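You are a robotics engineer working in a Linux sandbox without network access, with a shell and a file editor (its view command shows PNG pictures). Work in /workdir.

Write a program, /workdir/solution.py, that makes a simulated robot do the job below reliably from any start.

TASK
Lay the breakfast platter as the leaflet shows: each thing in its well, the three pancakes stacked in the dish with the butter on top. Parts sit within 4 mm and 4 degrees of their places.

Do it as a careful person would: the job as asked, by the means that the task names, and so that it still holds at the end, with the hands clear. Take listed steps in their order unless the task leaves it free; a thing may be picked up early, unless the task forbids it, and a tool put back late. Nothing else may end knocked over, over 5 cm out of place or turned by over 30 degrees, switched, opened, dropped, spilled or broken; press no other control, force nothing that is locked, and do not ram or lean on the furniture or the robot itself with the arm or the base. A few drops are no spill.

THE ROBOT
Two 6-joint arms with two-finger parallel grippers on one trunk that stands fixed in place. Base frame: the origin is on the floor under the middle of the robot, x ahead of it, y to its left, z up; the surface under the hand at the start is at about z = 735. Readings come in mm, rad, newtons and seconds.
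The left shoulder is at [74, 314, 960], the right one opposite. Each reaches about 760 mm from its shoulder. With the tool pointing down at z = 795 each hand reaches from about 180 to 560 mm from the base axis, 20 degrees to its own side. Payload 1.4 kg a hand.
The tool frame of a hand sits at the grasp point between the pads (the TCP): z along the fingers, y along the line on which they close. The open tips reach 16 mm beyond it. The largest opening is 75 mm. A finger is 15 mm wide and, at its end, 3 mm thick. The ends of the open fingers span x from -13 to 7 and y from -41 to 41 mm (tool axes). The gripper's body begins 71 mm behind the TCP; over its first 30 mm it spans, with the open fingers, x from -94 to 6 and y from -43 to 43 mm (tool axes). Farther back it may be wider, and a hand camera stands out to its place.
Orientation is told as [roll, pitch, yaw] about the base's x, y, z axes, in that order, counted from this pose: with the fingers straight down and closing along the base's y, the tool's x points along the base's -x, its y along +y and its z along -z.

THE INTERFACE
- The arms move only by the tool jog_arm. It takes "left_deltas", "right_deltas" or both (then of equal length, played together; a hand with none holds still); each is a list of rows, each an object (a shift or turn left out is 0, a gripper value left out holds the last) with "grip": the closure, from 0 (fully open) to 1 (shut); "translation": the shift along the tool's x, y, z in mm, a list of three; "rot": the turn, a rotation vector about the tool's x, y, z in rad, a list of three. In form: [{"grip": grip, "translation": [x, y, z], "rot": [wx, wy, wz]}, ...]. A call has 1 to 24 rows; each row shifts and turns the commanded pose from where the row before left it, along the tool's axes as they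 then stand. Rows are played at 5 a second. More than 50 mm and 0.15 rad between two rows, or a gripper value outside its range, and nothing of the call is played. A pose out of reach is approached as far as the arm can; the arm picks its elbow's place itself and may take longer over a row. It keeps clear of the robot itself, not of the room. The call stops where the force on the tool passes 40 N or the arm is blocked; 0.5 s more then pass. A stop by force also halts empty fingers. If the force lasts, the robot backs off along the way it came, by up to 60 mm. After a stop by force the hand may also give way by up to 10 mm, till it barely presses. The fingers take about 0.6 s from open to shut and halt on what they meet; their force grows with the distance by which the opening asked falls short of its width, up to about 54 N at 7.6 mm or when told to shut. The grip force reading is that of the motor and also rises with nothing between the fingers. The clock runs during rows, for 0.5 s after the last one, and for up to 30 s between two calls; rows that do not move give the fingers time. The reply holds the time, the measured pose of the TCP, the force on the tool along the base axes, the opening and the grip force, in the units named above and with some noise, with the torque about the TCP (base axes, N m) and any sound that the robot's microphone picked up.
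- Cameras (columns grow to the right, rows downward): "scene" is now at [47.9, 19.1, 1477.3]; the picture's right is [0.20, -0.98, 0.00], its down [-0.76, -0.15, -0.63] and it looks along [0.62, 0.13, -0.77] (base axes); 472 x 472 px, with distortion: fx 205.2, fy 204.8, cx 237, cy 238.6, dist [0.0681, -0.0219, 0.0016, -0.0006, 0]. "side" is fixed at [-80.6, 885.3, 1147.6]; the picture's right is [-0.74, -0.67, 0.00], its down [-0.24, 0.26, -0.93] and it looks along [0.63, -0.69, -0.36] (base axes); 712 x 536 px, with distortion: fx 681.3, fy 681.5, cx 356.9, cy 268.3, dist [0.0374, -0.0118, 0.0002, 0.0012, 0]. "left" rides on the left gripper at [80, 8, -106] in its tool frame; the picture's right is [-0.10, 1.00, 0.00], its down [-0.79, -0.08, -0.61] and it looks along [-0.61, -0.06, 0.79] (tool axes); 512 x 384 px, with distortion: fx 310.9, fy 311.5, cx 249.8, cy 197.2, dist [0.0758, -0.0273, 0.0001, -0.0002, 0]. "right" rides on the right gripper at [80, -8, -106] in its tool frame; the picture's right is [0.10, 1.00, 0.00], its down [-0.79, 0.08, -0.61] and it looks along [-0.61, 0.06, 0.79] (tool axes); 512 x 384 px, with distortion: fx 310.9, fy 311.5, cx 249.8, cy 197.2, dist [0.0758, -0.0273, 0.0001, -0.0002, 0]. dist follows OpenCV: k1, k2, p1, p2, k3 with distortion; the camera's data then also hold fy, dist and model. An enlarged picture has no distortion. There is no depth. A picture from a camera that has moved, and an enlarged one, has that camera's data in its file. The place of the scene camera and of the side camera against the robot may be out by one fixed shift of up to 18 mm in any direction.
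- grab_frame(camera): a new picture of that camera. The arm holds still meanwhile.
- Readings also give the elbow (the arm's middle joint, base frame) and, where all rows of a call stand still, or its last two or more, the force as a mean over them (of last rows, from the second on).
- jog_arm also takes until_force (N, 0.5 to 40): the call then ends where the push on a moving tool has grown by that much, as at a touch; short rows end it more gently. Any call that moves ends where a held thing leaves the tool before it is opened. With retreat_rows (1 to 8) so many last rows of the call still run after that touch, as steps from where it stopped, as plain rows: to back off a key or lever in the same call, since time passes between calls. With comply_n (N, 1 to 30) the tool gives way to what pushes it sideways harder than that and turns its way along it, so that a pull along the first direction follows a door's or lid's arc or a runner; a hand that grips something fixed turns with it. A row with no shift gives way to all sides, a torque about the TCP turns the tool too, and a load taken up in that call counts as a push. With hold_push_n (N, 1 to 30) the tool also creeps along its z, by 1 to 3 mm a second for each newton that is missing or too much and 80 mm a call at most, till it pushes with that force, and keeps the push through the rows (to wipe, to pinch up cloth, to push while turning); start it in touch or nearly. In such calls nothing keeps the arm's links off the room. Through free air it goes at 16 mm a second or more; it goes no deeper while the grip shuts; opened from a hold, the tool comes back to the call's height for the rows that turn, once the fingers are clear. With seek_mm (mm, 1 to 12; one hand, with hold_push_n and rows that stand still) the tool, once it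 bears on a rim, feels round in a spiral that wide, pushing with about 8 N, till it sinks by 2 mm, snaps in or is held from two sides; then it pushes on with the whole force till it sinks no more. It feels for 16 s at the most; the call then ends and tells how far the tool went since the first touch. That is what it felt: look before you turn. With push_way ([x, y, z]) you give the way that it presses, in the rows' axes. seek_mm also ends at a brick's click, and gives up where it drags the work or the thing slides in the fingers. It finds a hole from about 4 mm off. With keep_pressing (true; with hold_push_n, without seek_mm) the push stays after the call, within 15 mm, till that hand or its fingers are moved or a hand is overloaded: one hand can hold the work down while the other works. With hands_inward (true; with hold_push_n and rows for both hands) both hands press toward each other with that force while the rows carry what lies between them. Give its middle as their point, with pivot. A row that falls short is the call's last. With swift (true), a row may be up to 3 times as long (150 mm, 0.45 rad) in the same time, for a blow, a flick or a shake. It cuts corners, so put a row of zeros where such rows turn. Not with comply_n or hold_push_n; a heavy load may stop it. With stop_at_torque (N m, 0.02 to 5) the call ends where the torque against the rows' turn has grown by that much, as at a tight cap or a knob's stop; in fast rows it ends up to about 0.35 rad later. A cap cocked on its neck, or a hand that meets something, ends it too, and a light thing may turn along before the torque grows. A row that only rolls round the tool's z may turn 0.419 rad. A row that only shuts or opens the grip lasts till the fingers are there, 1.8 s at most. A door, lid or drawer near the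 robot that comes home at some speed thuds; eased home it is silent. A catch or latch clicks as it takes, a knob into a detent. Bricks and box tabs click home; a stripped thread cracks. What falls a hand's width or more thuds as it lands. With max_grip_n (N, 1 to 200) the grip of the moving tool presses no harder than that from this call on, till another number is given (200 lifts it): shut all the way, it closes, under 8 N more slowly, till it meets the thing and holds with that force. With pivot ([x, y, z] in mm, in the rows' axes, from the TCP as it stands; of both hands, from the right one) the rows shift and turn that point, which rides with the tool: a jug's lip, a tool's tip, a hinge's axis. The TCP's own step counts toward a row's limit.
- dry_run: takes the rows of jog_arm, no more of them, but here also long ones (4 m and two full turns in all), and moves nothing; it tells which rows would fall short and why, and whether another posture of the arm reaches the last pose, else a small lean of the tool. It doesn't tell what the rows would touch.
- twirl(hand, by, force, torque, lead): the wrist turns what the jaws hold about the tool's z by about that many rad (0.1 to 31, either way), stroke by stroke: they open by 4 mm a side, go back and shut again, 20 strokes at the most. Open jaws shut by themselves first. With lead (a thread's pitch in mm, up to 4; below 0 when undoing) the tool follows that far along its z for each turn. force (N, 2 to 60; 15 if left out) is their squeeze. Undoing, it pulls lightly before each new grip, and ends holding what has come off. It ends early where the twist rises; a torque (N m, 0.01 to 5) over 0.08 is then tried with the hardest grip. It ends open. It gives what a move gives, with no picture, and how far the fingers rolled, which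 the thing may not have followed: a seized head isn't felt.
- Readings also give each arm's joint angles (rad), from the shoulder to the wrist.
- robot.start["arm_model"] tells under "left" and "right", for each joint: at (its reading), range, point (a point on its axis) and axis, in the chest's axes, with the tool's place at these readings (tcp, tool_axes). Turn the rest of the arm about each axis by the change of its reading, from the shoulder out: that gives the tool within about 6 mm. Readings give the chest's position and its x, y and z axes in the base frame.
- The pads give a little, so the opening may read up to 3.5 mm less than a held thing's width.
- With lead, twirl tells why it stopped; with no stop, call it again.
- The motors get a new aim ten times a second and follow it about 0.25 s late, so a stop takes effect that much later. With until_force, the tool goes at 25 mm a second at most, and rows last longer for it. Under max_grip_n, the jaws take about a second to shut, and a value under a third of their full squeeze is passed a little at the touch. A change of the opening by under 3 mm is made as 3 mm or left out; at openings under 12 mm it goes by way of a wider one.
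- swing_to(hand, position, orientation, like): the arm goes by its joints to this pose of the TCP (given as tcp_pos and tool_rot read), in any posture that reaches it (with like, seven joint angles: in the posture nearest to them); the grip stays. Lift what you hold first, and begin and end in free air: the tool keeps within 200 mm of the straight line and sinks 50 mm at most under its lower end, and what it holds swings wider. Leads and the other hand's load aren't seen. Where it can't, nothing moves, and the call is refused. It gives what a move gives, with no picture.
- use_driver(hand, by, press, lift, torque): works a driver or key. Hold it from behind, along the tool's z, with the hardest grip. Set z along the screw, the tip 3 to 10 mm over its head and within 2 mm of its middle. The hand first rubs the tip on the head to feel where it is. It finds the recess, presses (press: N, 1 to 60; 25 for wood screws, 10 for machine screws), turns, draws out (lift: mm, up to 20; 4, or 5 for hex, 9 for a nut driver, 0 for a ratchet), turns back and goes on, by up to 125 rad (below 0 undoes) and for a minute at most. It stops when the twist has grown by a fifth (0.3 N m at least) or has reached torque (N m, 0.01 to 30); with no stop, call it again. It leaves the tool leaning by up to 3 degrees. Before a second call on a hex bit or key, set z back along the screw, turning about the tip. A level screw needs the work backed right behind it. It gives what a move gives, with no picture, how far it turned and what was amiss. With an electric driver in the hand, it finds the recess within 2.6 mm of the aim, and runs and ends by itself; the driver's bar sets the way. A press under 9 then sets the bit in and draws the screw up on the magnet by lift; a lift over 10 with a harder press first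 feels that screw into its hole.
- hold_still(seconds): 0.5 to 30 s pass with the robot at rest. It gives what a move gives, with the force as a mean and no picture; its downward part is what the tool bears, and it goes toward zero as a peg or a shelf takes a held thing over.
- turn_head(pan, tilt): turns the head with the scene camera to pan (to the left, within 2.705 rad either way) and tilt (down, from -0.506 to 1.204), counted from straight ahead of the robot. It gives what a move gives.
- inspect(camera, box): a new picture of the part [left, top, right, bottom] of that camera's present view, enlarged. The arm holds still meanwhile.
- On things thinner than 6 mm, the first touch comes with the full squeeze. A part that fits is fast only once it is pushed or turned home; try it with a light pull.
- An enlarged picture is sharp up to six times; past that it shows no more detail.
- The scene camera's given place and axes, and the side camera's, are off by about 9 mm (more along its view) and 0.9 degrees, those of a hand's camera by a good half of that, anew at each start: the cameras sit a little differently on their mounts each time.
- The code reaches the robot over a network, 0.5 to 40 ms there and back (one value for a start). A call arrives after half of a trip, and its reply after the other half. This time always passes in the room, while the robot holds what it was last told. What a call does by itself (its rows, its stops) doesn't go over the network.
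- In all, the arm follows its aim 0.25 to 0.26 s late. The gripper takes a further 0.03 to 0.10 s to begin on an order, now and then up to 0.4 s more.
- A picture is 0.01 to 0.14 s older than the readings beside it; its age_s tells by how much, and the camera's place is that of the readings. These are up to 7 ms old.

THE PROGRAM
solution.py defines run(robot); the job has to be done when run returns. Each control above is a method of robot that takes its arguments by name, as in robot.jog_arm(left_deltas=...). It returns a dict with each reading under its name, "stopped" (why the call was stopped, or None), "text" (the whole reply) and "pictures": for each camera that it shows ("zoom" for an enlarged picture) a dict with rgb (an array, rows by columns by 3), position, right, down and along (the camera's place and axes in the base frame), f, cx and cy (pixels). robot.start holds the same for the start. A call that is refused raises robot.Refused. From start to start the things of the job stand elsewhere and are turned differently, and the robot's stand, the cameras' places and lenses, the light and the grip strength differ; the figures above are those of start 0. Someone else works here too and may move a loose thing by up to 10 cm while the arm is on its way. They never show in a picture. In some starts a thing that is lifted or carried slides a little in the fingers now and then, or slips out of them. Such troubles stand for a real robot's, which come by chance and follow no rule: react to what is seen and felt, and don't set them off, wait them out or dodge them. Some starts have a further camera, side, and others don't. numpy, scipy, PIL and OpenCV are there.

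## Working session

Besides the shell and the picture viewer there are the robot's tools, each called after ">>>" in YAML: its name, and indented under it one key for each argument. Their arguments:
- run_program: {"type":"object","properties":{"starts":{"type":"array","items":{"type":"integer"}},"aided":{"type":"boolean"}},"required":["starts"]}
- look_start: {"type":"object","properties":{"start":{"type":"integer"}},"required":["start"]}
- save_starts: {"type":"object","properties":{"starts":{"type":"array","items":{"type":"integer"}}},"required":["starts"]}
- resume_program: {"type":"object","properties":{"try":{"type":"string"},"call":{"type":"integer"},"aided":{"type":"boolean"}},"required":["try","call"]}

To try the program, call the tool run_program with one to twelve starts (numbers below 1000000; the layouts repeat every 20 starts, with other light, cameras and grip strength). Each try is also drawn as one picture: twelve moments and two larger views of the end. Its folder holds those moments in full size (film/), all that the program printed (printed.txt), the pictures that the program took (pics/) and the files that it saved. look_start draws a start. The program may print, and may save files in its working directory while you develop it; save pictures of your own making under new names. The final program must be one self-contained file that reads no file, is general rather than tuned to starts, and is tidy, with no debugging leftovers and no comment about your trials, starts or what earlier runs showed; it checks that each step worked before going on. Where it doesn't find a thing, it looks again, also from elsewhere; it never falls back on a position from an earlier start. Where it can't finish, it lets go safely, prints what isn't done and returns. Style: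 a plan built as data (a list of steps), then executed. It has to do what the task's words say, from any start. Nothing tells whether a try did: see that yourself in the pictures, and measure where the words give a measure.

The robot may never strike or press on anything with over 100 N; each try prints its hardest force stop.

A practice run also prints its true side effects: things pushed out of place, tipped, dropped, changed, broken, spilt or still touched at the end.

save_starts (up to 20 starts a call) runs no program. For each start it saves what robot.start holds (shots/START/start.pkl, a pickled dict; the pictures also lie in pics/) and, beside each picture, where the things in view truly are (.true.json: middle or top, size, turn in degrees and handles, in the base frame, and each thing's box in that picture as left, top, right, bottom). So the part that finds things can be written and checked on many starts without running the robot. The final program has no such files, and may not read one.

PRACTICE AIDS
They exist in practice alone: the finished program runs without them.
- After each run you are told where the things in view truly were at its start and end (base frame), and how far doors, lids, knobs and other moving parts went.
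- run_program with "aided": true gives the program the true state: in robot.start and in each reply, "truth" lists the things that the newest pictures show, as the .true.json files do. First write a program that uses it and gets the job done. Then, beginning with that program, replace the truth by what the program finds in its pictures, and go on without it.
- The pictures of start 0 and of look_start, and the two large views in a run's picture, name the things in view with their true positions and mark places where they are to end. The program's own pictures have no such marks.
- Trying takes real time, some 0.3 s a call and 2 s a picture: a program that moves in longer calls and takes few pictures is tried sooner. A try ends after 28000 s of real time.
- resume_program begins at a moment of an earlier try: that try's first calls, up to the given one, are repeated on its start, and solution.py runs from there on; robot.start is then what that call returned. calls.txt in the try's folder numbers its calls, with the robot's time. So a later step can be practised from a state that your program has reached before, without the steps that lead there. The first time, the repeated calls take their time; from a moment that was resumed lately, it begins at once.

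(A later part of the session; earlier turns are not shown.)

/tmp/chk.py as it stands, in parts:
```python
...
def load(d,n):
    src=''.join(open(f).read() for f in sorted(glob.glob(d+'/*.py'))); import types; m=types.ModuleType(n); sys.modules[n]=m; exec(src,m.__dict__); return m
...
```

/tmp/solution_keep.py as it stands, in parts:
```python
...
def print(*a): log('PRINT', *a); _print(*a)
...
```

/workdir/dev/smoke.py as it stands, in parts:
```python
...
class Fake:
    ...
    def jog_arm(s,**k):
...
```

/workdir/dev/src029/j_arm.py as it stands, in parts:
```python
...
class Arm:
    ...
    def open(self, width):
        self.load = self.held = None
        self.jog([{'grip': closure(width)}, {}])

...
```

```bash
cd /workdir/dev; cat > gp2.py <<'E'
import pickle,sys,glob,numpy as np
out=[]
for f in sorted(glob.glob('/workdir/runs/0[23]*/calls.pkl')):
    try: st,C=pickle.load(open(f,'rb'))
    except Exception as e: continue
    for i,(n,k,r) in enumerate(C):
        if n=='jog_arm' and k.get('max_grip_n',99)<=12 and 'time' in r:
            h='left' if 'left_deltas' in k else 'right'
            j=i-1
            while 'time' not in C[j][2]: j-=1
            seq=[(C[j][2]['time'],C[j][2][h+'_opening'],C[j][2][h+'_finger_force'])]
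            for m in range(i,min(i+8,len(C))):
                rr=C[m][2]
                if 'time' in rr: seq.append((rr['time'],rr[h+'_opening'],rr[h+'_finger_force']))
            out.append((f.split('/')[-2],i,k['max_grip_n'],h,seq))
pickle.dump(out,open('grips.pkl','wb'))
print(len(out))
E
python gp2.py; python - <<'E'
import pickle
G=pickle.load(open('/workdir/dev/grips.pkl','rb'))
for run,i,f,h,s in G:
    if f==3 and 10<s[1][1]<30: print(run,i,h[0],'o%.1f'%s[0][1],' | '.join('%.1f %.1f/%.1f'%(b[0]-a[0],b[1],b[2]) for a,b in zip(s[:5],s[1:6])))
E
```

```text
383
024_start13 184 l o43.9 2.3 20.7/5.1 | 0.7 20.7/4.8 | 1.9 20.7/5.8 | 5.6 20.7/5.5 | 4.6 20.7/5.9
024_start15 674 l o44.8 2.5 21.3/2.1 | 0.7 21.3/2.2 | 1.9 21.3/2.4 | 5.5 21.3/1.8 | 0.8 21.3/1.8
024_start2 179 l o43.4 3.2 20.0/6.7 | 0.7 20.0/7.1 | 2.2 20.0/6.6 | 5.6 20.0/7.1 | 4.5 20.0/6.9
024_start4 181 l o43.8 2.5 20.4/7.0 | 0.7 20.4/7.0 | 2.1 20.4/7.0 | 5.6 20.4/7.2 | 2.1 20.4/7.0
024_start5 218 l o45.1 2.5 21.3/1.8 | 0.8 21.3/2.1 | 1.9 21.3/2.5 | 5.6 21.3/2.2 | 1.1 21.3/1.9
024_start7 249 l o45.1 2.5 21.4/1.7 | 0.8 21.4/2.2 | 1.9 21.4/2.8 | 5.6 21.4/2.0 | 1.6 21.4/2.2
024_start9 205 l o44.9 2.6 20.9/3.8 | 0.7 20.9/4.3 | 2.1 20.9/4.6 | 5.5 20.9/4.3 | 2.3 20.9/4.6
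024_start9 240 r o44.0 3.0 18.3/16.0 | 0.7 18.8/5.7 | 2.0 18.8/5.9 | 1.8 18.8/6.1 | 2.3 18.8/5.9
025_start0 175 l o44.9 2.5 20.8/4.6 | 0.7 20.8/5.0 | 1.9 20.8/4.8 | 4.3 20.8/5.0 | 2.2 20.8/4.5
025_start10 196 l o44.5 2.5 20.6/6.1 | 0.8 20.6/5.7 | 1.9 20.6/5.9 | 5.6 20.6/5.7 | 2.1 20.6/5.8
025_start10 218 l o44.7 2.4 21.2/2.3 | 0.7 21.2/2.4 | 2.1 21.2/2.9 | 5.6 21.2/2.2 | 5.3 21.2/2.0
025_start11 224 l o44.5 2.5 20.6/6.1 | 0.7 20.6/5.9 | 1.9 20.6/6.4 | 5.6 20.6/6.5 | 5.3 20.6/5.7
025_start12 184 l o44.6 2.5 20.5/6.0 | 0.8 20.5/5.8 | 2.0 20.5/5.5 | 5.6 20.5/5.7 | 1.5 20.5/6.0
025_start14 188 l o45.1 2.5 21.3/2.1 | 0.7 21.3/2.4 | 2.2 21.3/2.3 | 5.3 21.3/2.0 | 2.2 21.3/2.2
025_start19 221 l o44.6 2.4 21.1/3.3 | 0.7 21.1/3.5 | 1.9 21.1/3.5 | 5.6 21.1/3.9 | 3.0 21.1/3.9
025_start4 203 l o36.3 2.0 18.9/17.1 | 1.2 18.0/5.3 | 0.7 18.0/5.2 | 2.1 18.0/5.5 | 5.6 18.0/5.3
025_start6 190 l o44.6 2.5 20.5/6.7 | 0.8 20.5/7.0 | 1.9 20.5/6.5 | 4.7 20.5/6.6 | 2.2 20.5/6.3
025_start7 286 l o44.9 2.6 21.1/4.8 | 0.7 21.1/4.9 | 2.0 21.1/4.9 | 5.5 21.1/5.0 | 1.6 21.1/4.9
025_start8 196 l o45.0 2.5 20.8/5.1 | 0.7 20.8/4.3 | 1.9 20.8/4.3 | 5.2 20.8/4.8 | 2.2 20.8/5.1
026_start43 204 l o45.0 2.3 21.6/2.5 | 0.7 21.6/2.3 | 1.9 21.3/2.4 | 5.6 21.3/1.9 | 1.7 21.3/2.7
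026_start44 211 l o45.0 2.6 20.9/4.8 | 0.7 20.9/4.8 | 2.1 20.9/5.5 | 5.6 20.9/5.0 | 5.3 20.9/4.9
026_start47 107 l o44.0 2.5 20.4/7.3 | 0.8 20.4/8.0 | 2.1 20.4/7.3 | 3.3 32.3/0.0 | 1.2 46.3/0.1
026_start47 250 l o43.7 2.4 20.6/4.6 | 0.7 20.6/4.5 | 1.9 20.6/4.8 | 5.6 20.6/4.8 | 3.0 20.6/4.9
026_start47 281 l o43.5 3.0 19.2/5.3 | 0.7 19.2/5.0 | 1.9 19.2/5.4 | 2.6 19.2/5.4 | 2.2 19.2/5.5
026_start49 177 l o45.0 2.5 20.8/4.8 | 0.8 20.8/5.0 | 2.1 20.8/4.3 | 5.6 20.8/4.7 | 1.3 20.8/5.3
026_start53 264 l o45.1 2.5 21.0/4.9 | 0.8 21.0/4.7 | 1.9 21.0/4.4 | 5.6 21.0/4.8 | 5.3 21.0/4.5
026_start55 193 l o44.5 2.5 20.7/6.3 | 0.8 20.7/6.1 | 1.9 20.7/6.4 | 5.0 32.8/0.0 | 1.1 46.6/0.0
026_start55 223 l o28.6 1.3 20.9/4.3 | 0.7 20.9/4.2 | 2.0 20.9/4.4 | 4.7 20.9/4.1 | 2.6 20.9/4.2
026_start56 263 l o45.0 2.5 21.4/1.9 | 0.8 21.4/2.2 | 2.1 21.4/1.9 | 5.7 21.4/2.1 | 2.4 21.4/2.2
026_start57 213 l o45.0 2.5 21.4/2.0 | 0.7 21.4/1.2 | 2.0 21.4/1.2 | 4.7 21.4/1.9 | 2.4 21.4/2.0
029_start64 174 l o34.6 1.9 20.8/6.0 | 0.7 20.8/6.3 | 2.1 20.8/6.5 | 4.8 20.8/6.4 | 2.3 20.8/6.1
029_start67 223 l o44.5 2.3 21.0/4.0 | 0.7 21.0/3.6 | 2.1 21.0/3.8 | 5.6 21.0/4.2 | 1.1 21.0/3.8
029_start69 179 l o45.1 2.3 21.6/2.1 | 0.8 21.6/2.1 | 2.1 21.6/1.8 | 5.7 21.6/2.4 | 0.7 21.6/2.0
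029_start70 202 l o43.7 3.1 18.6/3.3 | 0.7 18.9/5.7 | 1.9 18.9/5.9 | 5.6 18.9/5.6 | 2.3 18.9/5.8
029_start70 223 l o42.5 3.1 18.6/4.7 | 0.7 18.6/6.0 | 1.9 18.6/5.6 | 5.5 18.6/5.5 | 1.8 18.6/5.8
029_start70 247 l o43.7 2.5 20.1/2.2 | 0.7 20.1/2.1 | 2.0 20.1/2.5 | 2.5 20.1/2.2 | 3.5 20.1/1.9
029_start70 277 r o44.0 2.5 19.5/1.9 | 0.8 19.5/2.2 | 1.9 19.5/2.1 | 2.6 19.5/2.4 | 3.8 19.5/2.1
029_start72 193 l o45.1 2.5 20.9/4.8 | 0.7 20.9/5.0 | 2.0 20.9/4.3 | 5.6 20.9/5.1 | 1.7 20.9/4.7
029_start74 210 l o43.6 2.4 20.4/5.5 | 0.7 20.4/6.1 | 2.2 20.4/6.1 | 5.2 20.4/6.5 | 2.4 20.4/5.9
029_start75 194 l o43.9 2.5 20.7/5.7 | 0.7 20.7/5.6 | 2.0 20.7/5.0 | 5.6 20.7/5.6 | 1.9 20.7/5.2
029_start77 177 l o45.0 2.5 21.0/4.4 | 0.7 21.0/4.5 | 1.9 21.0/4.1 | 4.8 21.0/4.5 | 2.3 21.0/4.5
032_start41 186 l o45.1 2.7 21.0/5.1 | 0.8 21.0/4.9 | 2.1 21.0/4.8 | 5.4 21.0/4.6 | 2.8 21.0/4.4
032_start41 266 l o45.1 2.6 20.6/5.5 | 0.7 20.6/5.2 | 2.1 20.6/4.4 | 5.6 20.6/5.1 | 2.6 20.6/4.7
032_start41 607 r o43.8 3.1 18.5/5.3 | 0.7 18.5/6.4 | 2.0 18.5/6.5 | 5.6 18.5/6.5 | 2.6 18.5/6.6
032_start42 187 l o45.0 2.3 21.6/2.4 | 0.7 21.6/2.5 | 2.1 21.6/1.6 | 5.2 21.6/2.0 | 2.2 21.6/1.8
032_start46 193 l o45.1 2.6 21.0/4.7 | 0.7 21.0/4.8 | 2.0 21.0/5.3 | 5.6 21.0/4.9 | 2.7 21.0/4.7
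032_start48 215 l o43.5 3.1 19.1/6.0 | 0.7 19.1/7.2 | 1.9 19.1/6.5 | 5.6 19.1/7.1 | 1.4 19.1/7.0
032_start48 326 l o44.9 2.6 20.7/5.1 | 0.7 20.7/4.8 | 1.9 20.7/5.0 | 5.6 20.7/5.1 | 2.1 20.7/4.9
032_start48 378 l o44.4 2.5 20.7/6.8 | 0.7 20.7/6.6 | 1.9 20.7/6.5 | 4.0 20.7/6.8 | 5.8 20.7/6.6
032_start51 186 l o44.9 2.5 20.9/5.3 | 0.8 20.9/4.9 | 1.9 20.9/4.4 | 5.6 20.9/5.1 | 5.3 20.9/5.1
032_start51 215 l o43.8 3.0 20.3/6.0 | 0.7 20.3/5.6 | 2.0 20.3/5.8 | 2.6 20.3/5.8 | 2.4 20.3/6.5
032_start51 273 l o44.1 2.5 20.3/6.9 | 0.8 20.3/6.9 | 1.9 20.3/7.1 | 4.4 20.3/7.5 | 2.4 20.3/7.4
032_start51 322 l o44.7 2.3 21.2/2.7 | 0.7 21.2/2.7 | 2.0 21.2/2.9 | 4.4 21.2/2.6 | 5.5 21.2/2.9
032_start93 194 l o45.1 2.5 20.7/4.6 | 0.8 20.7/4.5 | 1.9 20.7/5.3 | 5.6 20.7/4.6 | 5.4 20.7/4.6
033_start102 188 l o43.7 3.1 20.2/7.1 | 0.7 20.2/7.3 | 2.1 20.2/7.4 | 6.0 20.2/7.5 | 2.7 20.2/7.4
033_start106 195 l o42.2 2.2 20.1/9.2 | 1.2 16.2/20.4 | 0.8 16.7/6.0 | 0.9 30.6/0.1 | 2.5 30.6/0.0
033_start106 209 l o45.1 2.5 21.2/2.0 | 0.8 21.2/2.1 | 1.9 21.2/2.0 | 6.0 21.2/2.2 | 1.0 21.2/1.9
033_start113 197 l o43.7 3.1 20.0/5.5 | 0.7 20.0/5.7 | 1.9 20.0/6.1 | 6.0 20.0/6.1 | 5.4 20.0/6.2
033_start114 184 l o42.2 2.3 20.9/4.1 | 0.8 20.9/4.2 | 1.9 20.9/4.2 | 5.8 20.9/4.7 | 2.2 20.9/4.5
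033_start96 194 l o44.8 2.6 21.3/2.4 | 0.7 21.3/2.4 | 2.1 21.3/2.6 | 6.0 21.3/2.5 | 1.1 21.3/2.5
033_start97 225 l o43.5 3.1 19.9/5.9 | 0.7 19.9/5.8 | 1.9 19.9/5.6 | 5.6 19.9/6.0 | 2.8 19.9/5.6
033_start98 189 l o43.5 3.1 20.5/5.2 | 0.7 20.5/5.9 | 2.1 20.5/5.9 | 5.9 20.5/5.9 | 0.7 20.5/6.0
033_start98 220 r o44.0 3.1 20.2/7.5 | 0.7 20.2/7.2 | 1.9 20.2/7.5 | 6.0 20.2/6.7 | 2.4 20.2/7.2
033_start99 219 l o45.1 2.5 21.4/1.7 | 0.7 21.4/2.0 | 1.9 21.4/1.6 | 6.0 21.4/2.0 | 3.7 21.4/1.8
```

```bash
cd /workdir; cp solution.py dev/hooked033.py; sed -n 194,198p runs/033_start106/calls.txt; cat > solution.py <<'E'
def run(robot):
    last = [robot.start['time']]
    def t(w=None, n=1, **o):
        rows = [{} for _ in range(n)]
        if w is not None: rows[0]['grip'] = 1 - w / 75
        r = robot.jog_arm(left_deltas=rows, **o)
        dt = r['time'] - last[0]; last[0] = r['time']
        return '%.1fs %.1f/%.1f' % (dt, r['left_opening'], r['left_finger_force'])
    print('FAST')
    for w in (23, 22, 21.5, 21, 20.7, 20.4, 20, 21.5, 21, 20.7, 20.4, 20):
        print(w, '|', t(40, 2, max_grip_n=200), '|', t(w, 2), '|', t(), '|', t(), '|', t())
    print('SLOW bounded')
    for w in (21, 20.5):
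        for s in (30, 29.5, 29, 28.5, 28, 27.5):
            print(s, w, '|', t(40, 2, max_grip_n=200), '|', t(s, 2), '|', t(w, 2, max_grip_n=3), '|', t(), '|', t(), '|', t())
E
```

```text
194 461.2 s jog_arm
195 463.3 s jog_arm
196 465.5 s jog_arm
197 466.7 s jog_arm
198 467.5 s jog_arm
```

>>> resume_program:
  try: "033_start106"
  call: 195

```text
start 106: the program ran to its end; ended at 590 s after 132 calls; force stops 0; side effects: breakfast butter broken; picture: runs/034_start106/film.png
truly, at the start (base frame, mm): breakfast platter middle [465.0, -25.0, 742.0], turned -90.0 degrees; blue pancake dish middle [601.0, 408.0, 756.0], turned 72.0 degrees; mini pancake middle [414.0, 379.0, 755.0], turned -93.0 degrees; mini pancake middle [400.0, 246.0, 755.0], turned 88.0 degrees; mini pancake middle [295.0, 219.0, 755.0], turned 85.0 degrees; butter cube middle [485.0, 366.0, 750.0], turned 164.0 degrees; white egg cup middle [476.0, 217.0, 762.0], turned -93.0 degrees; boiled egg middle [562.0, 219.0, 774.0], turned -93.0 degrees; blue coffee cup middle [600.0, -291.0, 772.0], turned 16.0 degrees; corked syrup cruet middle [567.0, -373.0, 788.0], turned -90.0 degrees; white jam pot middle [546.0, -450.0, 763.0], turned 120.0 degrees; jam pot lid middle [393.0, -454.0, 756.0], turned -25.0 degrees; rolled red napkin middle [399.0, -242.0, 759.0], turned 92.0 degrees; dessert fork middle [429.0, -299.0, 751.0], turned 87.0 degrees; egg spoon middle [383.0, -381.0, 751.0], turned -92.0 degrees; pump collar middle [560.0, 564.0, 744.0], turned -90.0 degrees
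truly, at the end (base frame, mm): breakfast platter middle [465.0, -25.0, 742.0], turned -90.0 degrees; blue pancake dish middle [424.0, -24.0, 758.0], turned -14.0 degrees; mini pancake middle [424.0, -26.0, 811.0], turned -6.0 degrees; mini pancake middle [425.0, -26.0, 763.0], turned -149.0 degrees; mini pancake middle [426.0, -26.0, 787.0], turned -157.0 degrees; butter cube middle [485.0, 366.0, 750.0], turned 163.0 degrees; white egg cup middle [476.0, 217.0, 762.0], turned -93.0 degrees; boiled egg middle [562.0, 219.0, 774.0], turned -93.0 degrees; blue coffee cup middle [600.0, -291.0, 772.0], turned 16.0 degrees; corked syrup cruet middle [567.0, -373.0, 788.0], turned -90.0 degrees; white jam pot middle [546.0, -450.0, 763.0], turned 120.0 degrees; jam pot lid middle [393.0, -454.0, 756.0], turned -25.0 degrees; rolled red napkin middle [399.0, -242.0, 759.0], turned 92.0 degrees; dessert fork middle [429.0, -299.0, 751.0], turned 87.0 degrees; egg spoon middle [383.0, -381.0, 751.0], turned -92.0 degrees; green prep board middle [448.0, 303.0, 746.0], turned -93.0 degrees
FAST
23 | 0.9s 39.3/0.1 | 1.2s 23.1/0.1 | 0.7s 23.1/0.0 | 0.8s 23.1/0.1 | 0.7s 23.1/0.0
22 | 1.2s 40.1/0.0 | 1.1s 22.3/0.0 | 0.7s 22.3/0.0 | 0.8s 22.3/0.1 | 0.7s 22.3/0.1
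21.5 | 1.2s 40.1/0.0 | 1.1s 21.4/1.2 | 0.7s 21.4/1.6 | 0.8s 21.4/1.3 | 0.7s 21.4/1.6
21 | 1.2s 40.5/0.0 | 1.3s 20.2/8.6 | 0.8s 20.2/8.1 | 0.7s 20.2/8.5 | 0.7s 20.2/8.6
20.7 | 1.2s 40.1/0.0 | 1.1s 20.9/3.4 | 0.7s 20.9/4.0 | 0.8s 20.9/3.8 | 0.7s 20.9/3.8
20.4 | 1.1s 40.0/0.1 | 1.1s 20.2/8.3 | 0.7s 20.2/8.4 | 0.7s 20.2/8.5 | 0.8s 20.2/8.4
20 | 1.1s 40.1/0.1 | 1.1s 19.6/10.0 | 0.7s 19.6/9.7 | 0.8s 19.6/9.6 | 0.7s 19.6/9.9
21.5 | 1.2s 39.6/0.1 | 1.1s 21.6/0.0 | 0.7s 21.6/0.0 | 0.8s 21.6/0.5 | 0.7s 21.6/0.1
21 | 1.2s 39.6/0.1 | 1.1s 20.9/2.0 | 0.8s 20.9/2.2 | 0.7s 20.9/1.7 | 0.7s 20.9/1.7
20.7 | 1.2s 40.0/0.1 | 1.6s 20.6/0.1 | 0.8s 20.6/0.0 | 0.7s 20.6/0.2 | 0.8s 20.6/0.0
20.4 | 1.1s 39.6/0.1 | 1.1s 20.6/0.1 | 0.8s 20.6/0.0 | 0.7s 20.6/0.0 | 0.8s 20.6/0.1
20 | 1.1s 39.6/0.1 | 1.1s 19.6/0.1 | 0.8s 19.6/0.0 | 0.7s 19.6/0.1 | 0.8s 19.6/0.0
SLOW bounded
30 21 | 1.1s 39.6/0.1 | 1.2s 29.6/0.0 | 1.1s 20.6/0.2 | 0.7s 20.6/0.0 | 0.8s 20.6/0.1 | 0.7s 20.6/0.1
29.5 21 | 1.2s 39.6/0.0 | 1.1s 29.6/0.0 | 1.3s 19.6/0.0 | 0.8s 19.6/0.1 | 0.7s 19.6/0.2 | 0.8s 19.6/0.0
29 21 | 1.1s 39.6/0.1 | 1.1s 28.6/0.1 | 1.2s 21.6/0.0 | 0.7s 21.6/0.1 | 0.8s 21.6/0.0 | 0.7s 21.6/0.0
28.5 21 | 1.1s 39.6/0.0 | 1.2s 28.6/0.2 | 1.1s 21.6/0.1 | 0.8s 21.6/0.1 | 0.7s 21.6/0.2 | 0.8s 21.6/0.1
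28 21 | 1.1s 39.6/0.1 | 1.1s 27.5/0.2 | 1.2s 20.6/0.1 | 0.7s 20.6/0.0 | 0.8s 20.6/0.1 | 0.7s 20.6/0.0
27.5 21 | 1.1s 39.6/0.0 | 1.2s 27.5/0.1 | 1.1s 20.6/0.0 | 0.8s 20.6/0.1 | 0.7s 20.6/0.0 | 0.7s 20.6/0.1
30 20.5 | 1.2s 39.6/0.0 | 1.1s 29.6/0.1 | 1.4s 19.6/0.1 | 0.7s 19.6/0.1 | 0.8s 19.6/0.1 | 0.7s 19.6/0.1
29.5 20.5 | 1.1s 39.6/0.1 | 1.2s 29.6/0.1 | 1.3s 19.6/0.0 | 0.8s 19.6/0.0 | 0.7s 19.6/0.0 | 0.7s 19.6/0.0
29 20.5 | 1.2s 39.6/0.2 | 1.1s 28.6/0.0 | 1.9s 18.5/0.1 | 1.3s 18.5/0.1 | 1.2s 18.5/0.1 | 1.3s 18.5/0.1
28.5 20.5 | 1.4s 39.6/0.0 | 0.9s 28.6/0.1 | 1.1s 19.6/0.0 | 0.8s 19.6/0.1 | 0.7s 19.6/0.0 | 0.8s 19.6/0.0
28 20.5 | 1.1s 39.6/0.1 | 1.2s 27.5/0.0 | 1.1s 20.6/0.0 | 0.7s 20.6/0.0 | 0.8s 20.6/0.2 | 0.7s 20.6/0.0
27.5 20.5 | 1.2s 39.6/0.1 | 1.1s 27.5/0.0 | 1.1s 18.5/0.1 | 1.3s 18.5/0.1 | 1.2s 18.5/0.0 | 1.3s 18.5/0.0
```

View /workdir/runs/034_start106/film.png

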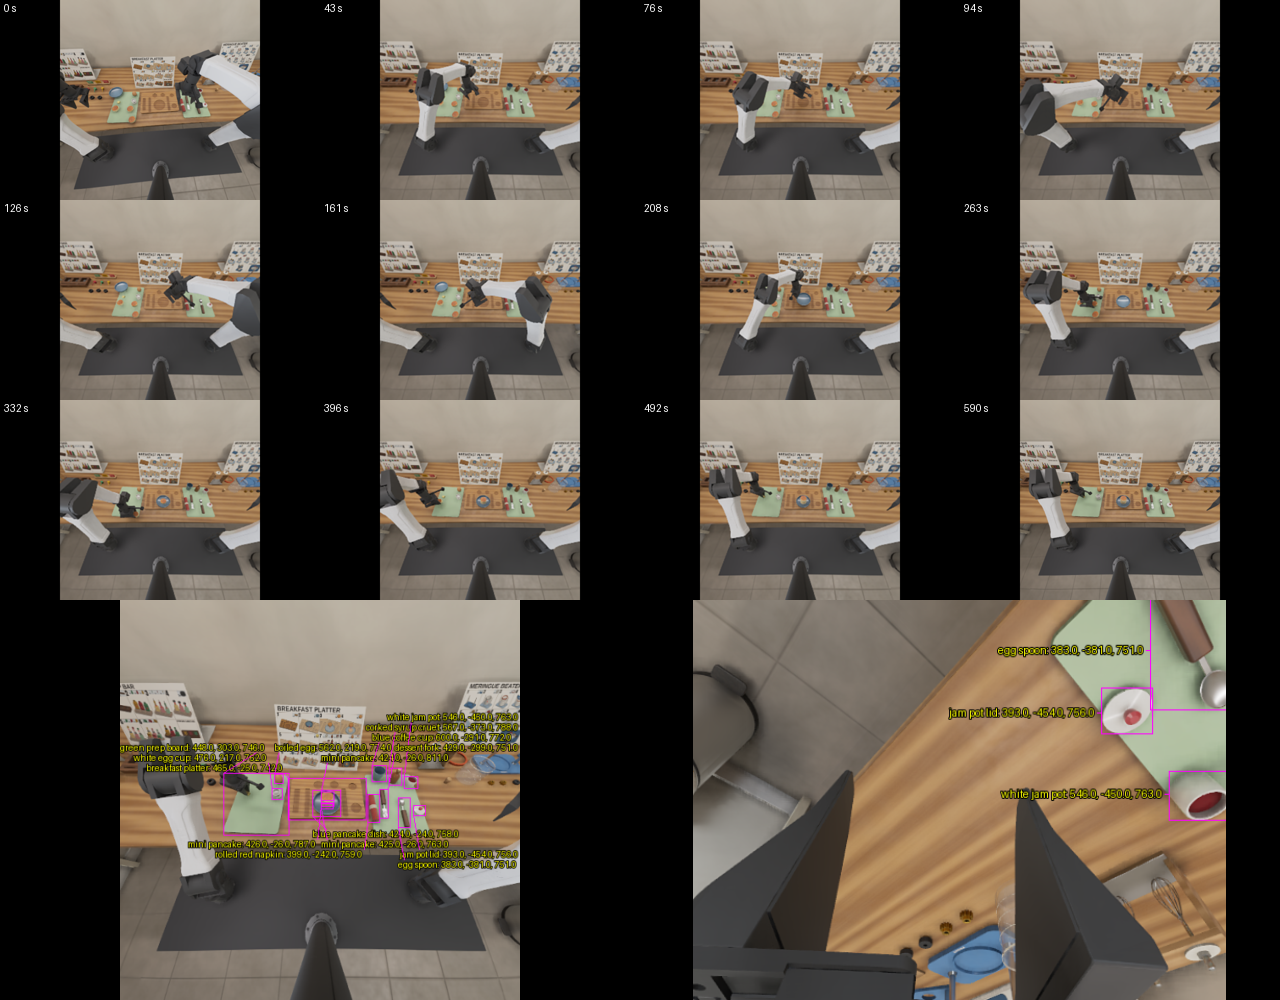

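```bash
cd /workdir; cat > dev/gx.py <<'E'
def run(robot):
    last = [robot.start['time']]
    def t(w=None, n=1, **o):
        rows = [{} for _ in range(n)]
        if w is not None: rows[0]['grip'] = 1 - w / 75
        r = robot.jog_arm(left_deltas=rows, **o)
        dt = r['time'] - last[0]; last[0] = r['time']
        return dt, r['left_opening'], r['left_finger_force']
    out = []
    for i in range(REPS):
        a, b, c = trial(t, i)
        out.append('%.1f>%.1f/%.0f%s%s' % (a[1], c[1], c[2], '' if a[0] < 1.35 else '(a%.1f)' % a[0], '' if b[0] < 1.35 else '(b%.1f)' % b[0]))
    print(' '.join(out))
E
cat dev/gx.py > solution.py; cat >> solution.py <<'E'
REPS = 70
def trial(t, i):
    t(34 + .37 * (i % 7), 2, max_grip_n=200)
    return t(23.9, 2), t(0, 2, max_grip_n=3), t()
E
```

```text
(no output)
```

>>> resume_program:
  try: "033_start106"
  call: 195

```text
start 106: the program ran to its end; ended at 777 s after 280 calls; force stops 0; side effects: breakfast butter broken; breakfast butter is still touched; picture: runs/035_start106/film.png
truly, at the start (base frame, mm): breakfast platter middle [465.0, -25.0, 742.0], turned -90.0 degrees; blue pancake dish middle [601.0, 408.0, 756.0], turned 72.0 degrees; mini pancake middle [414.0, 379.0, 755.0], turned -93.0 degrees; mini pancake middle [400.0, 246.0, 755.0], turned 88.0 degrees; mini pancake middle [295.0, 219.0, 755.0], turned 85.0 degrees; butter cube middle [485.0, 366.0, 750.0], turned 164.0 degrees; white egg cup middle [476.0, 217.0, 762.0], turned -93.0 degrees; boiled egg middle [562.0, 219.0, 774.0], turned -93.0 degrees; blue coffee cup middle [600.0, -291.0, 772.0], turned 16.0 degrees; corked syrup cruet middle [567.0, -373.0, 788.0], turned -90.0 degrees; white jam pot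 middle [546.0, -450.0, 763.0], turned 120.0 degrees; jam pot lid middle [393.0, -454.0, 756.0], turned -25.0 degrees; rolled red napkin middle [399.0, -242.0, 759.0], turned 92.0 degrees; dessert fork middle [429.0, -299.0, 751.0], turned 87.0 degrees; egg spoon middle [383.0, -381.0, 751.0], turned -92.0 degrees; pump collar middle [560.0, 564.0, 744.0], turned -90.0 degrees
truly, at the end (base frame, mm): breakfast platter middle [465.0, -25.0, 742.0], turned -90.0 degrees; blue pancake dish middle [424.0, -24.0, 758.0], turned -14.0 degrees; mini pancake middle [424.0, -26.0, 811.0], turned -6.0 degrees; mini pancake middle [425.0, -26.0, 763.0], turned -149.0 degrees; mini pancake middle [426.0, -26.0, 787.0], turned -157.0 degrees; butter cube middle [486.0, 364.0, 751.0], turned 163.0 degrees; white egg cup middle [476.0, 217.0, 762.0], turned -93.0 degrees; boiled egg middle [562.0, 219.0, 774.0], turned -93.0 degrees; blue coffee cup middle [600.0, -291.0, 772.0], turned 16.0 degrees; corked syrup cruet middle [567.0, -373.0, 788.0], turned -90.0 degrees; white jam pot middle [546.0, -450.0, 763.0], turned 120.0 degrees; jam pot lid middle [393.0, -454.0, 756.0], turned -25.0 degrees; rolled red napkin middle [399.0, -242.0, 759.0], turned 92.0 degrees; dessert fork middle [429.0, -299.0, 751.0], turned 87.0 degrees; egg spoon middle [383.0, -381.0, 751.0], turned -92.0 degrees; green prep board middle [448.0, 303.0, 746.0], turned -93.0 degrees
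24.1>20.9/4 24.0>20.7/5 23.6>20.6/5 23.6>20.6/6 23.5>20.6/6 23.5>20.6/6 23.5>20.6/6 23.5>20.6/6 23.5>20.6/6 23.5>20.6/6 23.5>20.6/6 23.5>20.6/6 23.5>21.1/3 24.0>20.7/5 23.6>20.6/5 23.6>20.6/6 23.5>20.6/6 23.5>21.1/3 24.0>16.7/6(b1.7) 23.6>16.2/5(b1.9) 24.1>15.8/6(b2.1) 23.8>15.8/5 23.8>15.8/6(b1.4) 23.8>16.0/5(b1.5) 24.0>16.0/5 24.0>15.6/6(b2.1) 23.6>15.5/7(b2.1) 24.5>15.5/6(b1.5) 24.5>15.5/6(b1.6) 24.5>15.5/6(b1.5) 24.5>15.5/6(b1.5) 24.5>16.0/3(b1.4) 24.0>15.6/4(b1.5) 23.6>15.5/6(b1.5) 23.5>15.1/7(b2.1) 24.1>15.6/3(b1.5) 23.6>15.5/4 23.5>15.5/6(b1.4) 24.5>15.3/6(b1.5) 24.3>15.3/6(b1.6) 24.3>15.8/3(b1.6) 23.8>15.1/7(b2.0) 24.1>15.1/6(b1.5) 24.1>15.1/7(b1.6) 24.1>15.1/5(b1.5) 24.1>15.1/6(b1.6) 24.1>15.1/6(b1.5) 24.1>15.6/2(b1.5) 23.6>15.5/4(b1.4) 23.5>15.0/7(b2.0) 24.0>15.1/6(b1.5) 24.1>15.1/6(b1.6) 24.1>15.1/6(b1.6) 24.1>15.1/6(b1.5) 24.1>15.1/6(b1.6) 24.1>15.1/6(b1.5) 24.1>15.1/6(b1.5) 24.1>15.1/6(b1.6) 24.1>15.1/6(b1.5) 24.1>15.1/6(b1.5) 24.1>15.1/6(b1.8) 24.1>15.1/6(b1.5) 24.1>15.1/6(b1.5) 24.1>15.6/3(b1.6) 23.6>15.0/7(b2.0) 24.0>15.1/6(b1.6) 24.1>15.1/6(b1.6) 24.1>15.1/6(b1.5) 24.1>15.1/6(b1.6) 24.1>15.1/6(b1.5)
```

```bash
cd /workdir; cat dev/gx.py > solution.py; cat >> solution.py <<'E'
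REPS = 100
def trial(t, i):
    t(34 + .37 * (i % 7), 2, max_grip_n=200)
    a = t(24.2, 2)
    return a, t(20.8, 2), t()
E
```

```text
(no output)
```

>>> resume_program:
  try: "033_start106"
  call: 195

```text
start 106: the program ran to its end; ended at 860 s after 400 calls; force stops 0; side effects: breakfast butter broken; picture: runs/036_start106/film.png
truly, at the start (base frame, mm): breakfast platter middle [465.0, -25.0, 742.0], turned -90.0 degrees; blue pancake dish middle [601.0, 408.0, 756.0], turned 72.0 degrees; mini pancake middle [414.0, 379.0, 755.0], turned -93.0 degrees; mini pancake middle [400.0, 246.0, 755.0], turned 88.0 degrees; mini pancake middle [295.0, 219.0, 755.0], turned 85.0 degrees; butter cube middle [485.0, 366.0, 750.0], turned 164.0 degrees; white egg cup middle [476.0, 217.0, 762.0], turned -93.0 degrees; boiled egg middle [562.0, 219.0, 774.0], turned -93.0 degrees; blue coffee cup middle [600.0, -291.0, 772.0], turned 16.0 degrees; corked syrup cruet middle [567.0, -373.0, 788.0], turned -90.0 degrees; white jam pot middle [546.0, -450.0, 763.0], turned 120.0 degrees; jam pot lid middle [393.0, -454.0, 756.0], turned -25.0 degrees; rolled red napkin middle [399.0, -242.0, 759.0], turned 92.0 degrees; dessert fork middle [429.0, -299.0, 751.0], turned 87.0 degrees; egg spoon middle [383.0, -381.0, 751.0], turned -92.0 degrees; pump collar middle [560.0, 564.0, 744.0], turned -90.0 degrees
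truly, at the end (base frame, mm): breakfast platter middle [465.0, -25.0, 742.0], turned -90.0 degrees; blue pancake dish middle [424.0, -24.0, 758.0], turned -14.0 degrees; mini pancake middle [424.0, -26.0, 811.0], turned -6.0 degrees; mini pancake middle [425.0, -26.0, 763.0], turned -149.0 degrees; mini pancake middle [426.0, -26.0, 787.0], turned -157.0 degrees; butter cube middle [487.0, 367.0, 750.0], turned 163.0 degrees; white egg cup middle [476.0, 217.0, 762.0], turned -93.0 degrees; boiled egg middle [562.0, 219.0, 774.0], turned -93.0 degrees; blue coffee cup middle [600.0, -291.0, 772.0], turned 16.0 degrees; corked syrup cruet middle [567.0, -373.0, 788.0], turned -90.0 degrees; white jam pot middle [546.0, -450.0, 763.0], turned 120.0 degrees; jam pot lid middle [393.0, -454.0, 756.0], turned -25.0 degrees; rolled red napkin middle [399.0, -242.0, 759.0], turned 92.0 degrees; dessert fork middle [429.0, -299.0, 751.0], turned 87.0 degrees; egg spoon middle [383.0, -381.0, 751.0], turned -92.0 degrees; green prep board middle [448.0, 303.0, 746.0], turned -93.0 degrees
24.1>20.2/9 24.1>20.2/9 24.1>20.1/8 24.1>20.1/9 24.1>20.1/9 24.1>20.1/9 24.1>20.1/9 24.1>20.1/9 24.1>20.1/9 24.1>20.1/9 24.1>20.1/9 24.1>20.1/8 24.1>20.1/8 24.1>20.1/10 24.0>20.1/8 24.1>20.1/9 24.1>20.1/9 24.0>20.1/8 24.1>20.1/9 24.1>20.1/9 24.1>20.1/9 24.0>20.1/9 24.0>20.1/9 24.0>20.1/8 24.1>20.1/10 24.0>20.1/8 24.0>20.1/9 24.0>20.1/9 24.0>20.1/9 24.0>20.1/9 24.0>20.1/8 24.0>20.1/9 24.0>20.1/8 24.0>20.1/9 24.0>20.1/8 24.0>20.1/9 24.0>20.1/8 24.0>20.1/9 24.0>20.1/9 24.0>20.1/8 24.0>20.1/9 24.0>20.1/8 24.0>20.1/9 24.0>20.1/10 24.0>20.1/9 24.0>20.1/8 24.0>20.1/9 24.0>20.1/9 24.0>20.1/9 24.0>20.1/9 24.0>20.4/0(b1.4) 24.5>20.4/0 24.5>20.4/0 24.5>20.4/0 24.5>20.4/0(b1.5) 24.5>20.4/0 24.5>20.4/0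 24.5>20.4/0 24.5>20.4/0 24.5>20.4/0 24.5>20.4/0 24.5>20.4/0 24.5>20.4/0 24.5>20.4/0 24.5>20.4/0 24.5>20.4/0 24.5>20.4/0 24.5>20.4/0 24.5>20.4/0 24.5>20.4/0 24.5>20.4/0 24.5>20.4/0 24.5>20.4/0 24.5>20.4/0 24.5>20.4/0 24.5>20.4/0 24.5>20.4/0 24.5>20.4/0 24.5>20.4/0 24.5>20.4/0 24.5>20.4/0 24.5>20.4/0 24.5>20.4/0 24.5>20.4/0 24.5>20.4/0 24.5>20.4/0 24.5>20.4/0 24.5>20.4/0(a1.6) 24.5>20.4/0 24.5>20.4/0 24.5>20.4/0 24.5>20.4/0 24.5>20.4/0(b1.5) 24.5>20.4/0 24.5>20.4/0 24.5>20.4/0 24.5>20.4/0 24.5>20.4/0 24.5>20.4/0 24.5>20.4/0
```

```bash
cd /workdir; cat > dev/gy.py <<'E'
def run(robot):
    last = [robot.start['time']]
    def t(w, **o):
        r = robot.jog_arm(left_deltas=[{'grip': 1 - w / 75}, {}], max_grip_n=200)
        dt = r['time'] - last[0]; last[0] = r['time']
        return dt, r['left_opening'], r['left_finger_force']
    t(75)
    free = [t(60.3 - 3 * (i % 2)) for i in range(SKIP)]
    print('free', [(i, '%.1f %.1f' % f[:2]) for i, f in enumerate(free) if f[0] > 1.3])
    t(75); t(45.3)
    print(' '.join('%.1f' % t(w + AIM)[1] for w in range(21, 2, -3)))
    aim, out, events = AIM, [], 0
    for i in range(200):
        b = t(aim)
        out.append('%.1f/%.0f%s' % (b[1], b[2], '(%.1fs)' % b[0] if b[0] > 1.3 else ''))
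        if b[2] < 1.:
            aim -= 1; events = 1
        elif events: break
        a = t(aim + 2.7)
        if a[0] > 1.3: out.append('[open %.1f %.1fs]' % (a[1], a[0]))
    print(len(out), ' '.join(out[:6]), '...', ' '.join(o for o in out[6:-8] if 's' in o), '...', ' '.join(out[-8:]))
E
(cat dev/gy.py; echo "SKIP, AIM = 0, 21.3") > solution.py
```

```text
(no output)
```

>>> resume_program:
  try: "033_start106"
  call: 195

```text
start 106: the program ran to its end; ended at 497 s after 35 calls; force stops 0; side effects: breakfast butter broken; breakfast butter is still touched; picture: runs/037_start106/film.png
truly, at the start (base frame, mm): breakfast platter middle [465.0, -25.0, 742.0], turned -90.0 degrees; blue pancake dish middle [601.0, 408.0, 756.0], turned 72.0 degrees; mini pancake middle [414.0, 379.0, 755.0], turned -93.0 degrees; mini pancake middle [400.0, 246.0, 755.0], turned 88.0 degrees; mini pancake middle [295.0, 219.0, 755.0], turned 85.0 degrees; butter cube middle [485.0, 366.0, 750.0], turned 164.0 degrees; white egg cup middle [476.0, 217.0, 762.0], turned -93.0 degrees; boiled egg middle [562.0, 219.0, 774.0], turned -93.0 degrees; blue coffee cup middle [600.0, -291.0, 772.0], turned 16.0 degrees; corked syrup cruet middle [567.0, -373.0, 788.0], turned -90.0 degrees; white jam pot middle [546.0, -450.0, 763.0], turned 120.0 degrees; jam pot lid middle [393.0, -454.0, 756.0], turned -25.0 degrees; rolled red napkin middle [399.0, -242.0, 759.0], turned 92.0 degrees; dessert fork middle [429.0, -299.0, 751.0], turned 87.0 degrees; egg spoon middle [383.0, -381.0, 751.0], turned -92.0 degrees; pump collar middle [560.0, 564.0, 744.0], turned -90.0 degrees
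truly, at the end (base frame, mm): breakfast platter middle [465.0, -25.0, 742.0], turned -90.0 degrees; blue pancake dish middle [424.0, -24.0, 758.0], turned -14.0 degrees; mini pancake middle [424.0, -26.0, 811.0], turned -6.0 degrees; mini pancake middle [425.0, -26.0, 763.0], turned -149.0 degrees; mini pancake middle [426.0, -26.0, 787.0], turned -157.0 degrees; butter cube middle [485.0, 366.0, 751.0], turned 163.0 degrees; white egg cup middle [476.0, 217.0, 762.0], turned -93.0 degrees; boiled egg middle [562.0, 219.0, 774.0], turned -93.0 degrees; blue coffee cup middle [600.0, -291.0, 772.0], turned 16.0 degrees; corked syrup cruet middle [567.0, -373.0, 788.0], turned -90.0 degrees; white jam pot middle [546.0, -450.0, 763.0], turned 120.0 degrees; jam pot lid middle [393.0, -454.0, 756.0], turned -25.0 degrees; rolled red napkin middle [399.0, -242.0, 759.0], turned 92.0 degrees; dessert fork middle [429.0, -299.0, 751.0], turned 87.0 degrees; egg spoon middle [383.0, -381.0, 751.0], turned -92.0 degrees; green prep board middle [448.0, 303.0, 746.0], turned -93.0 degrees
free []
42.0 38.9 36.0 33.0 29.9 27.0 24.0
13 21.2/2 21.6/2 20.2/9 21.4/2 21.8/1 20.2/8 ...  ... 20.2/8 21.4/2 21.8/0(1.4s) 21.8/0 18.7/0 18.7/0 18.7/0 16.2/3
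```

```bash
cd /workdir; cat > solution.py <<'E'
def run(robot):
    robot.jog_arm(left_deltas=[{'grip': 0.}, {}], max_grip_n=200)
    r = robot.jog_arm(left_deltas=[{'grip': 1 - 60.3 / 75}, {}])
    print('t', r['time'])
    for name, k in (('dry_run', dict(left_deltas=[{}])), ('turn_head', dict(pan=0., tilt=1.05)), ('turn_head', dict(pan=0., tilt=1.05)),
                    ('grab_frame', dict(camera='left')), ('hold_still', dict(seconds=.5)),
                    ('jog_arm', dict(left_deltas=[{'translation': [0, 0, -.1]}], until_force=.5)),
                    ('jog_arm', dict(right_deltas=[{}])),
                    ('jog_arm', dict(left_deltas=[{'translation': [0, 0, -.1], 'grip': 1 - 57.3 / 75}])),
                    ('jog_arm', dict(left_deltas=[{'translation': [0, 0, 1.], 'grip': 1 - 60.3 / 75}])),
                    ('jog_arm', dict(left_deltas=[{'translation': [0, 0, -3.], 'grip': 1 - 57.3 / 75}])),
                    ('jog_arm', dict(left_deltas=[{'translation': [0, 0, -3.], 'grip': 1 - 30.3 / 75}])),
                    ('jog_arm', dict(left_deltas=[{'translation': [0, 0, -3.], 'grip': 0}])),
                    ('hold_still', dict(seconds=.5))):
        r = getattr(robot, name)(**k)
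        print(name, r.get('time'), r.get('left_opening'), r['text'][:60].replace('\n', ' '))
E
```

```text
(no output)
```

>>> resume_program:
  try: "033_start106"
  call: 195

```text
start 106: the program ran to its end; ended at 477 s after 15 calls; force stops 0; side effects: none; picture: runs/038_start106/film.png
truly, at the start (base frame, mm): breakfast platter middle [465.0, -25.0, 742.0], turned -90.0 degrees; blue pancake dish middle [601.0, 408.0, 756.0], turned 72.0 degrees; mini pancake middle [414.0, 379.0, 755.0], turned -93.0 degrees; mini pancake middle [400.0, 246.0, 755.0], turned 88.0 degrees; mini pancake middle [295.0, 219.0, 755.0], turned 85.0 degrees; butter cube middle [485.0, 366.0, 750.0], turned 164.0 degrees; white egg cup middle [476.0, 217.0, 762.0], turned -93.0 degrees; boiled egg middle [562.0, 219.0, 774.0], turned -93.0 degrees; blue coffee cup middle [600.0, -291.0, 772.0], turned 16.0 degrees; corked syrup cruet middle [567.0, -373.0, 788.0], turned -90.0 degrees; white jam pot middle [546.0, -450.0, 763.0], turned 120.0 degrees; jam pot lid middle [393.0, -454.0, 756.0], turned -25.0 degrees; rolled red napkin middle [399.0, -242.0, 759.0], turned 92.0 degrees; dessert fork middle [429.0, -299.0, 751.0], turned 87.0 degrees; egg spoon middle [383.0, -381.0, 751.0], turned -92.0 degrees; pump collar middle [560.0, 564.0, 744.0], turned -90.0 degrees
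truly, at the end (base frame, mm): breakfast platter middle [465.0, -25.0, 742.0], turned -90.0 degrees; blue pancake dish middle [424.0, -24.0, 758.0], turned -14.0 degrees; mini pancake middle [424.0, -26.0, 811.0], turned -6.0 degrees; mini pancake middle [425.0, -26.0, 763.0], turned -149.0 degrees; mini pancake middle [426.0, -26.0, 787.0], turned -157.0 degrees; butter cube middle [485.0, 366.0, 750.0], turned 164.0 degrees; white egg cup middle [476.0, 217.0, 762.0], turned -93.0 degrees; boiled egg middle [562.0, 219.0, 774.0], turned -93.0 degrees; blue coffee cup middle [600.0, -291.0, 772.0], turned 16.0 degrees; corked syrup cruet middle [567.0, -373.0, 788.0], turned -90.0 degrees; white jam pot middle [546.0, -450.0, 763.0], turned 120.0 degrees; jam pot lid middle [393.0, -454.0, 756.0], turned -25.0 degrees; rolled red napkin middle [399.0, -242.0, 759.0], turned 92.0 degrees; dessert fork middle [429.0, -299.0, 751.0], turned 87.0 degrees; egg spoon middle [383.0, -381.0, 751.0], turned -92.0 degrees; green prep board middle [448.0, 303.0, 746.0], turned -93.0 degrees
t 465.6
dry_run None None every row is in reach
turn_head 466.6 60.0 time: 466.6 left_tcp_pos: [484.6, 364.8, 764.9] left_tool_ro
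turn_head 467.7 60.0 time: 467.7 left_tcp_pos: [484.7, 364.7, 765.0] left_tool_ro
grab_frame None None taken
hold_still 468.8 60.0 time: 468.8 left_tcp_pos: [484.7, 364.6, 765.0] left_tool_ro
jog_arm 469.5 60.0 time: 469.5 left_tcp_pos: [484.8, 364.6, 765.0] left_tool_ro
jog_arm 470.2 60.0 time: 470.2 left_tcp_pos: [484.8, 364.6, 765.1] left_tool_ro
jog_arm 471.5 57.0 time: 471.5 left_tcp_pos: [484.9, 364.6, 765.1] left_tool_ro
jog_arm 472.8 60.0 time: 472.8 left_tcp_pos: [484.9, 364.6, 765.1] left_tool_ro
jog_arm 473.5 57.0 time: 473.5 left_tcp_pos: [484.7, 364.6, 765.3] left_tool_ro
jog_arm 474.7 29.9 time: 474.7 left_tcp_pos: [482.3, 364.0, 765.2] left_tool_ro
jog_arm 476.0 74.8 time: 476.0 left_tcp_pos: [481.0, 363.6, 765.7] left_tool_ro
hold_still 477.0 74.8 time: 477.0 left_tcp_pos: [481.1, 363.6, 765.8] left_tool_ro
```

```bash
cd /workdir; cat > dev/gz.py <<'E'
def run(robot):
    last = [robot.start['time']]
    def t(w=None, f=200, n=2):
        rows = [{} for _ in range(n)]
        if w is not None: rows[0]['grip'] = 1 - w / 75
        r = robot.jog_arm(left_deltas=rows, max_grip_n=f)
        dt = r['time'] - last[0]; last[0] = r['time']
        return dt, r['left_opening'], r['left_finger_force']
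    out, bad = [], 0
    for i in range(REPS):
        z = t(75); a = t(START); b = t(0, FORCE)
        out.append('%s%.1f/%.0f%s%s%s' % ('' if abs(a[1] - START + .3) < .25 else '%.1f>' % a[1], b[1], b[2], '(%.1fs)' % b[0] if abs(b[0] - USUAL) > .25 else '',
                                       '[a%.1f]' % a[0] if a[0] > 1.55 else '', '[z%.1f]' % z[0] if z[0] > 1.75 else ''))
        bad += b[1] < 17.5
        if bad > 1: break
    print(len(out), ' '.join(out))
E
(cat dev/gz.py; echo "REPS, START, FORCE, USUAL = 160, 45.3, 3, 2.5") > solution.py
```

```text
(no output)
```

>>> resume_program:
  try: "033_start106"
  call: 195

```text
start 106: the program ran to its end; ended at 545 s after 48 calls; force stops 0; side effects: breakfast butter broken; breakfast butter is still touched; picture: runs/039_start106/film.png
truly, at the start (base frame, mm): breakfast platter middle [465.0, -25.0, 742.0], turned -90.0 degrees; blue pancake dish middle [601.0, 408.0, 756.0], turned 72.0 degrees; mini pancake middle [414.0, 379.0, 755.0], turned -93.0 degrees; mini pancake middle [400.0, 246.0, 755.0], turned 88.0 degrees; mini pancake middle [295.0, 219.0, 755.0], turned 85.0 degrees; butter cube middle [485.0, 366.0, 750.0], turned 164.0 degrees; white egg cup middle [476.0, 217.0, 762.0], turned -93.0 degrees; boiled egg middle [562.0, 219.0, 774.0], turned -93.0 degrees; blue coffee cup middle [600.0, -291.0, 772.0], turned 16.0 degrees; corked syrup cruet middle [567.0, -373.0, 788.0], turned -90.0 degrees; white jam pot middle [546.0, -450.0, 763.0], turned 120.0 degrees; jam pot lid middle [393.0, -454.0, 756.0], turned -25.0 degrees; rolled red napkin middle [399.0, -242.0, 759.0], turned 92.0 degrees; dessert fork middle [429.0, -299.0, 751.0], turned 87.0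 degrees; egg spoon middle [383.0, -381.0, 751.0], turned -92.0 degrees; pump collar middle [560.0, 564.0, 744.0], turned -90.0 degrees
truly, at the end (base frame, mm): breakfast platter middle [465.0, -25.0, 742.0], turned -90.0 degrees; blue pancake dish middle [424.0, -24.0, 758.0], turned -14.0 degrees; mini pancake middle [424.0, -26.0, 811.0], turned -6.0 degrees; mini pancake middle [425.0, -26.0, 763.0], turned -149.0 degrees; mini pancake middle [426.0, -26.0, 787.0], turned -157.0 degrees; butter cube middle [486.0, 366.0, 751.0], turned 164.0 degrees; white egg cup middle [476.0, 217.0, 762.0], turned -93.0 degrees; boiled egg middle [562.0, 219.0, 774.0], turned -93.0 degrees; blue coffee cup middle [600.0, -291.0, 772.0], turned 16.0 degrees; corked syrup cruet middle [567.0, -373.0, 788.0], turned -90.0 degrees; white jam pot middle [546.0, -450.0, 763.0], turned 120.0 degrees; jam pot lid middle [393.0, -454.0, 756.0], turned -25.0 degrees; rolled red napkin middle [399.0, -242.0, 759.0], turned 92.0 degrees; dessert fork middle [429.0, -299.0, 751.0], turned 87.0 degrees; egg spoon middle [383.0, -381.0, 751.0], turned -92.0 degrees; green prep board middle [448.0, 303.0, 746.0], turned -93.0 degrees
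16 20.7/4 45.7>21.2/3 20.7/5 20.7/5 20.7/4 20.7/4 20.7/4 20.7/5 20.7/5 20.7/5 20.7/5 20.7/4 20.7/5 45.6>17.5/3(3.1s) 45.6>16.5/5(3.3s) 16.3/6(3.3s)
```

```bash
cd /workdir; sed -e 's/b = t(0, FORCE)/b = t(AIM, FORCE); c = t(None, FORCE, 1); b = (b[0], c[1], c[2])/' -e 's/bad += b\[1\] < 17.5/bad += b[1] < 18.5 or b[2] < .5/' -e 's/if bad > 1/if bad > 3/' -e 's/z = t(75); a = t(START)/z = t(START + 5); a = t(START)/' -e "s/'' if abs(a\[1\] - START + .3) < .25 else '%.1f>' % a\[1\]/'%.1f>' % (a[1] - 40)/" dev/gz.py > dev/gw.py; (cat dev/gw.py; echo "REPS, START, AIM, FORCE, USUAL = 120, 44.8, 20.8, 7, 2.4") > solution.py; cat solution.py
```

```text
def run(robot):
    last = [robot.start['time']]
    def t(w=None, f=200, n=2):
        rows = [{} for _ in range(n)]
        if w is not None: rows[0]['grip'] = 1 - w / 75
        r = robot.jog_arm(left_deltas=rows, max_grip_n=f)
        dt = r['time'] - last[0]; last[0] = r['time']
        return dt, r['left_opening'], r['left_finger_force']
    out, bad = [], 0
    for i in range(REPS):
        z = t(START + 5); a = t(START); b = t(AIM, FORCE); c = t(None, FORCE, 1); b = (b[0], c[1], c[2])
        out.append('%s%.1f/%.0f%s%s%s' % ('%.1f>' % (a[1] - 40), b[1], b[2], '(%.1fs)' % b[0] if abs(b[0] - USUAL) > .25 else '',
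                                       '[a%.1f]' % a[0] if a[0] > 1.55 else '', '[z%.1f]' % z[0] if z[0] > 1.75 else ''))
        bad += b[1] < 18.5 or b[2] < .5
        if bad > 3: break
    print(len(out), ' '.join(out))
REPS, START, AIM, FORCE, USUAL = 120, 44.8, 20.8, 7, 2.4
```

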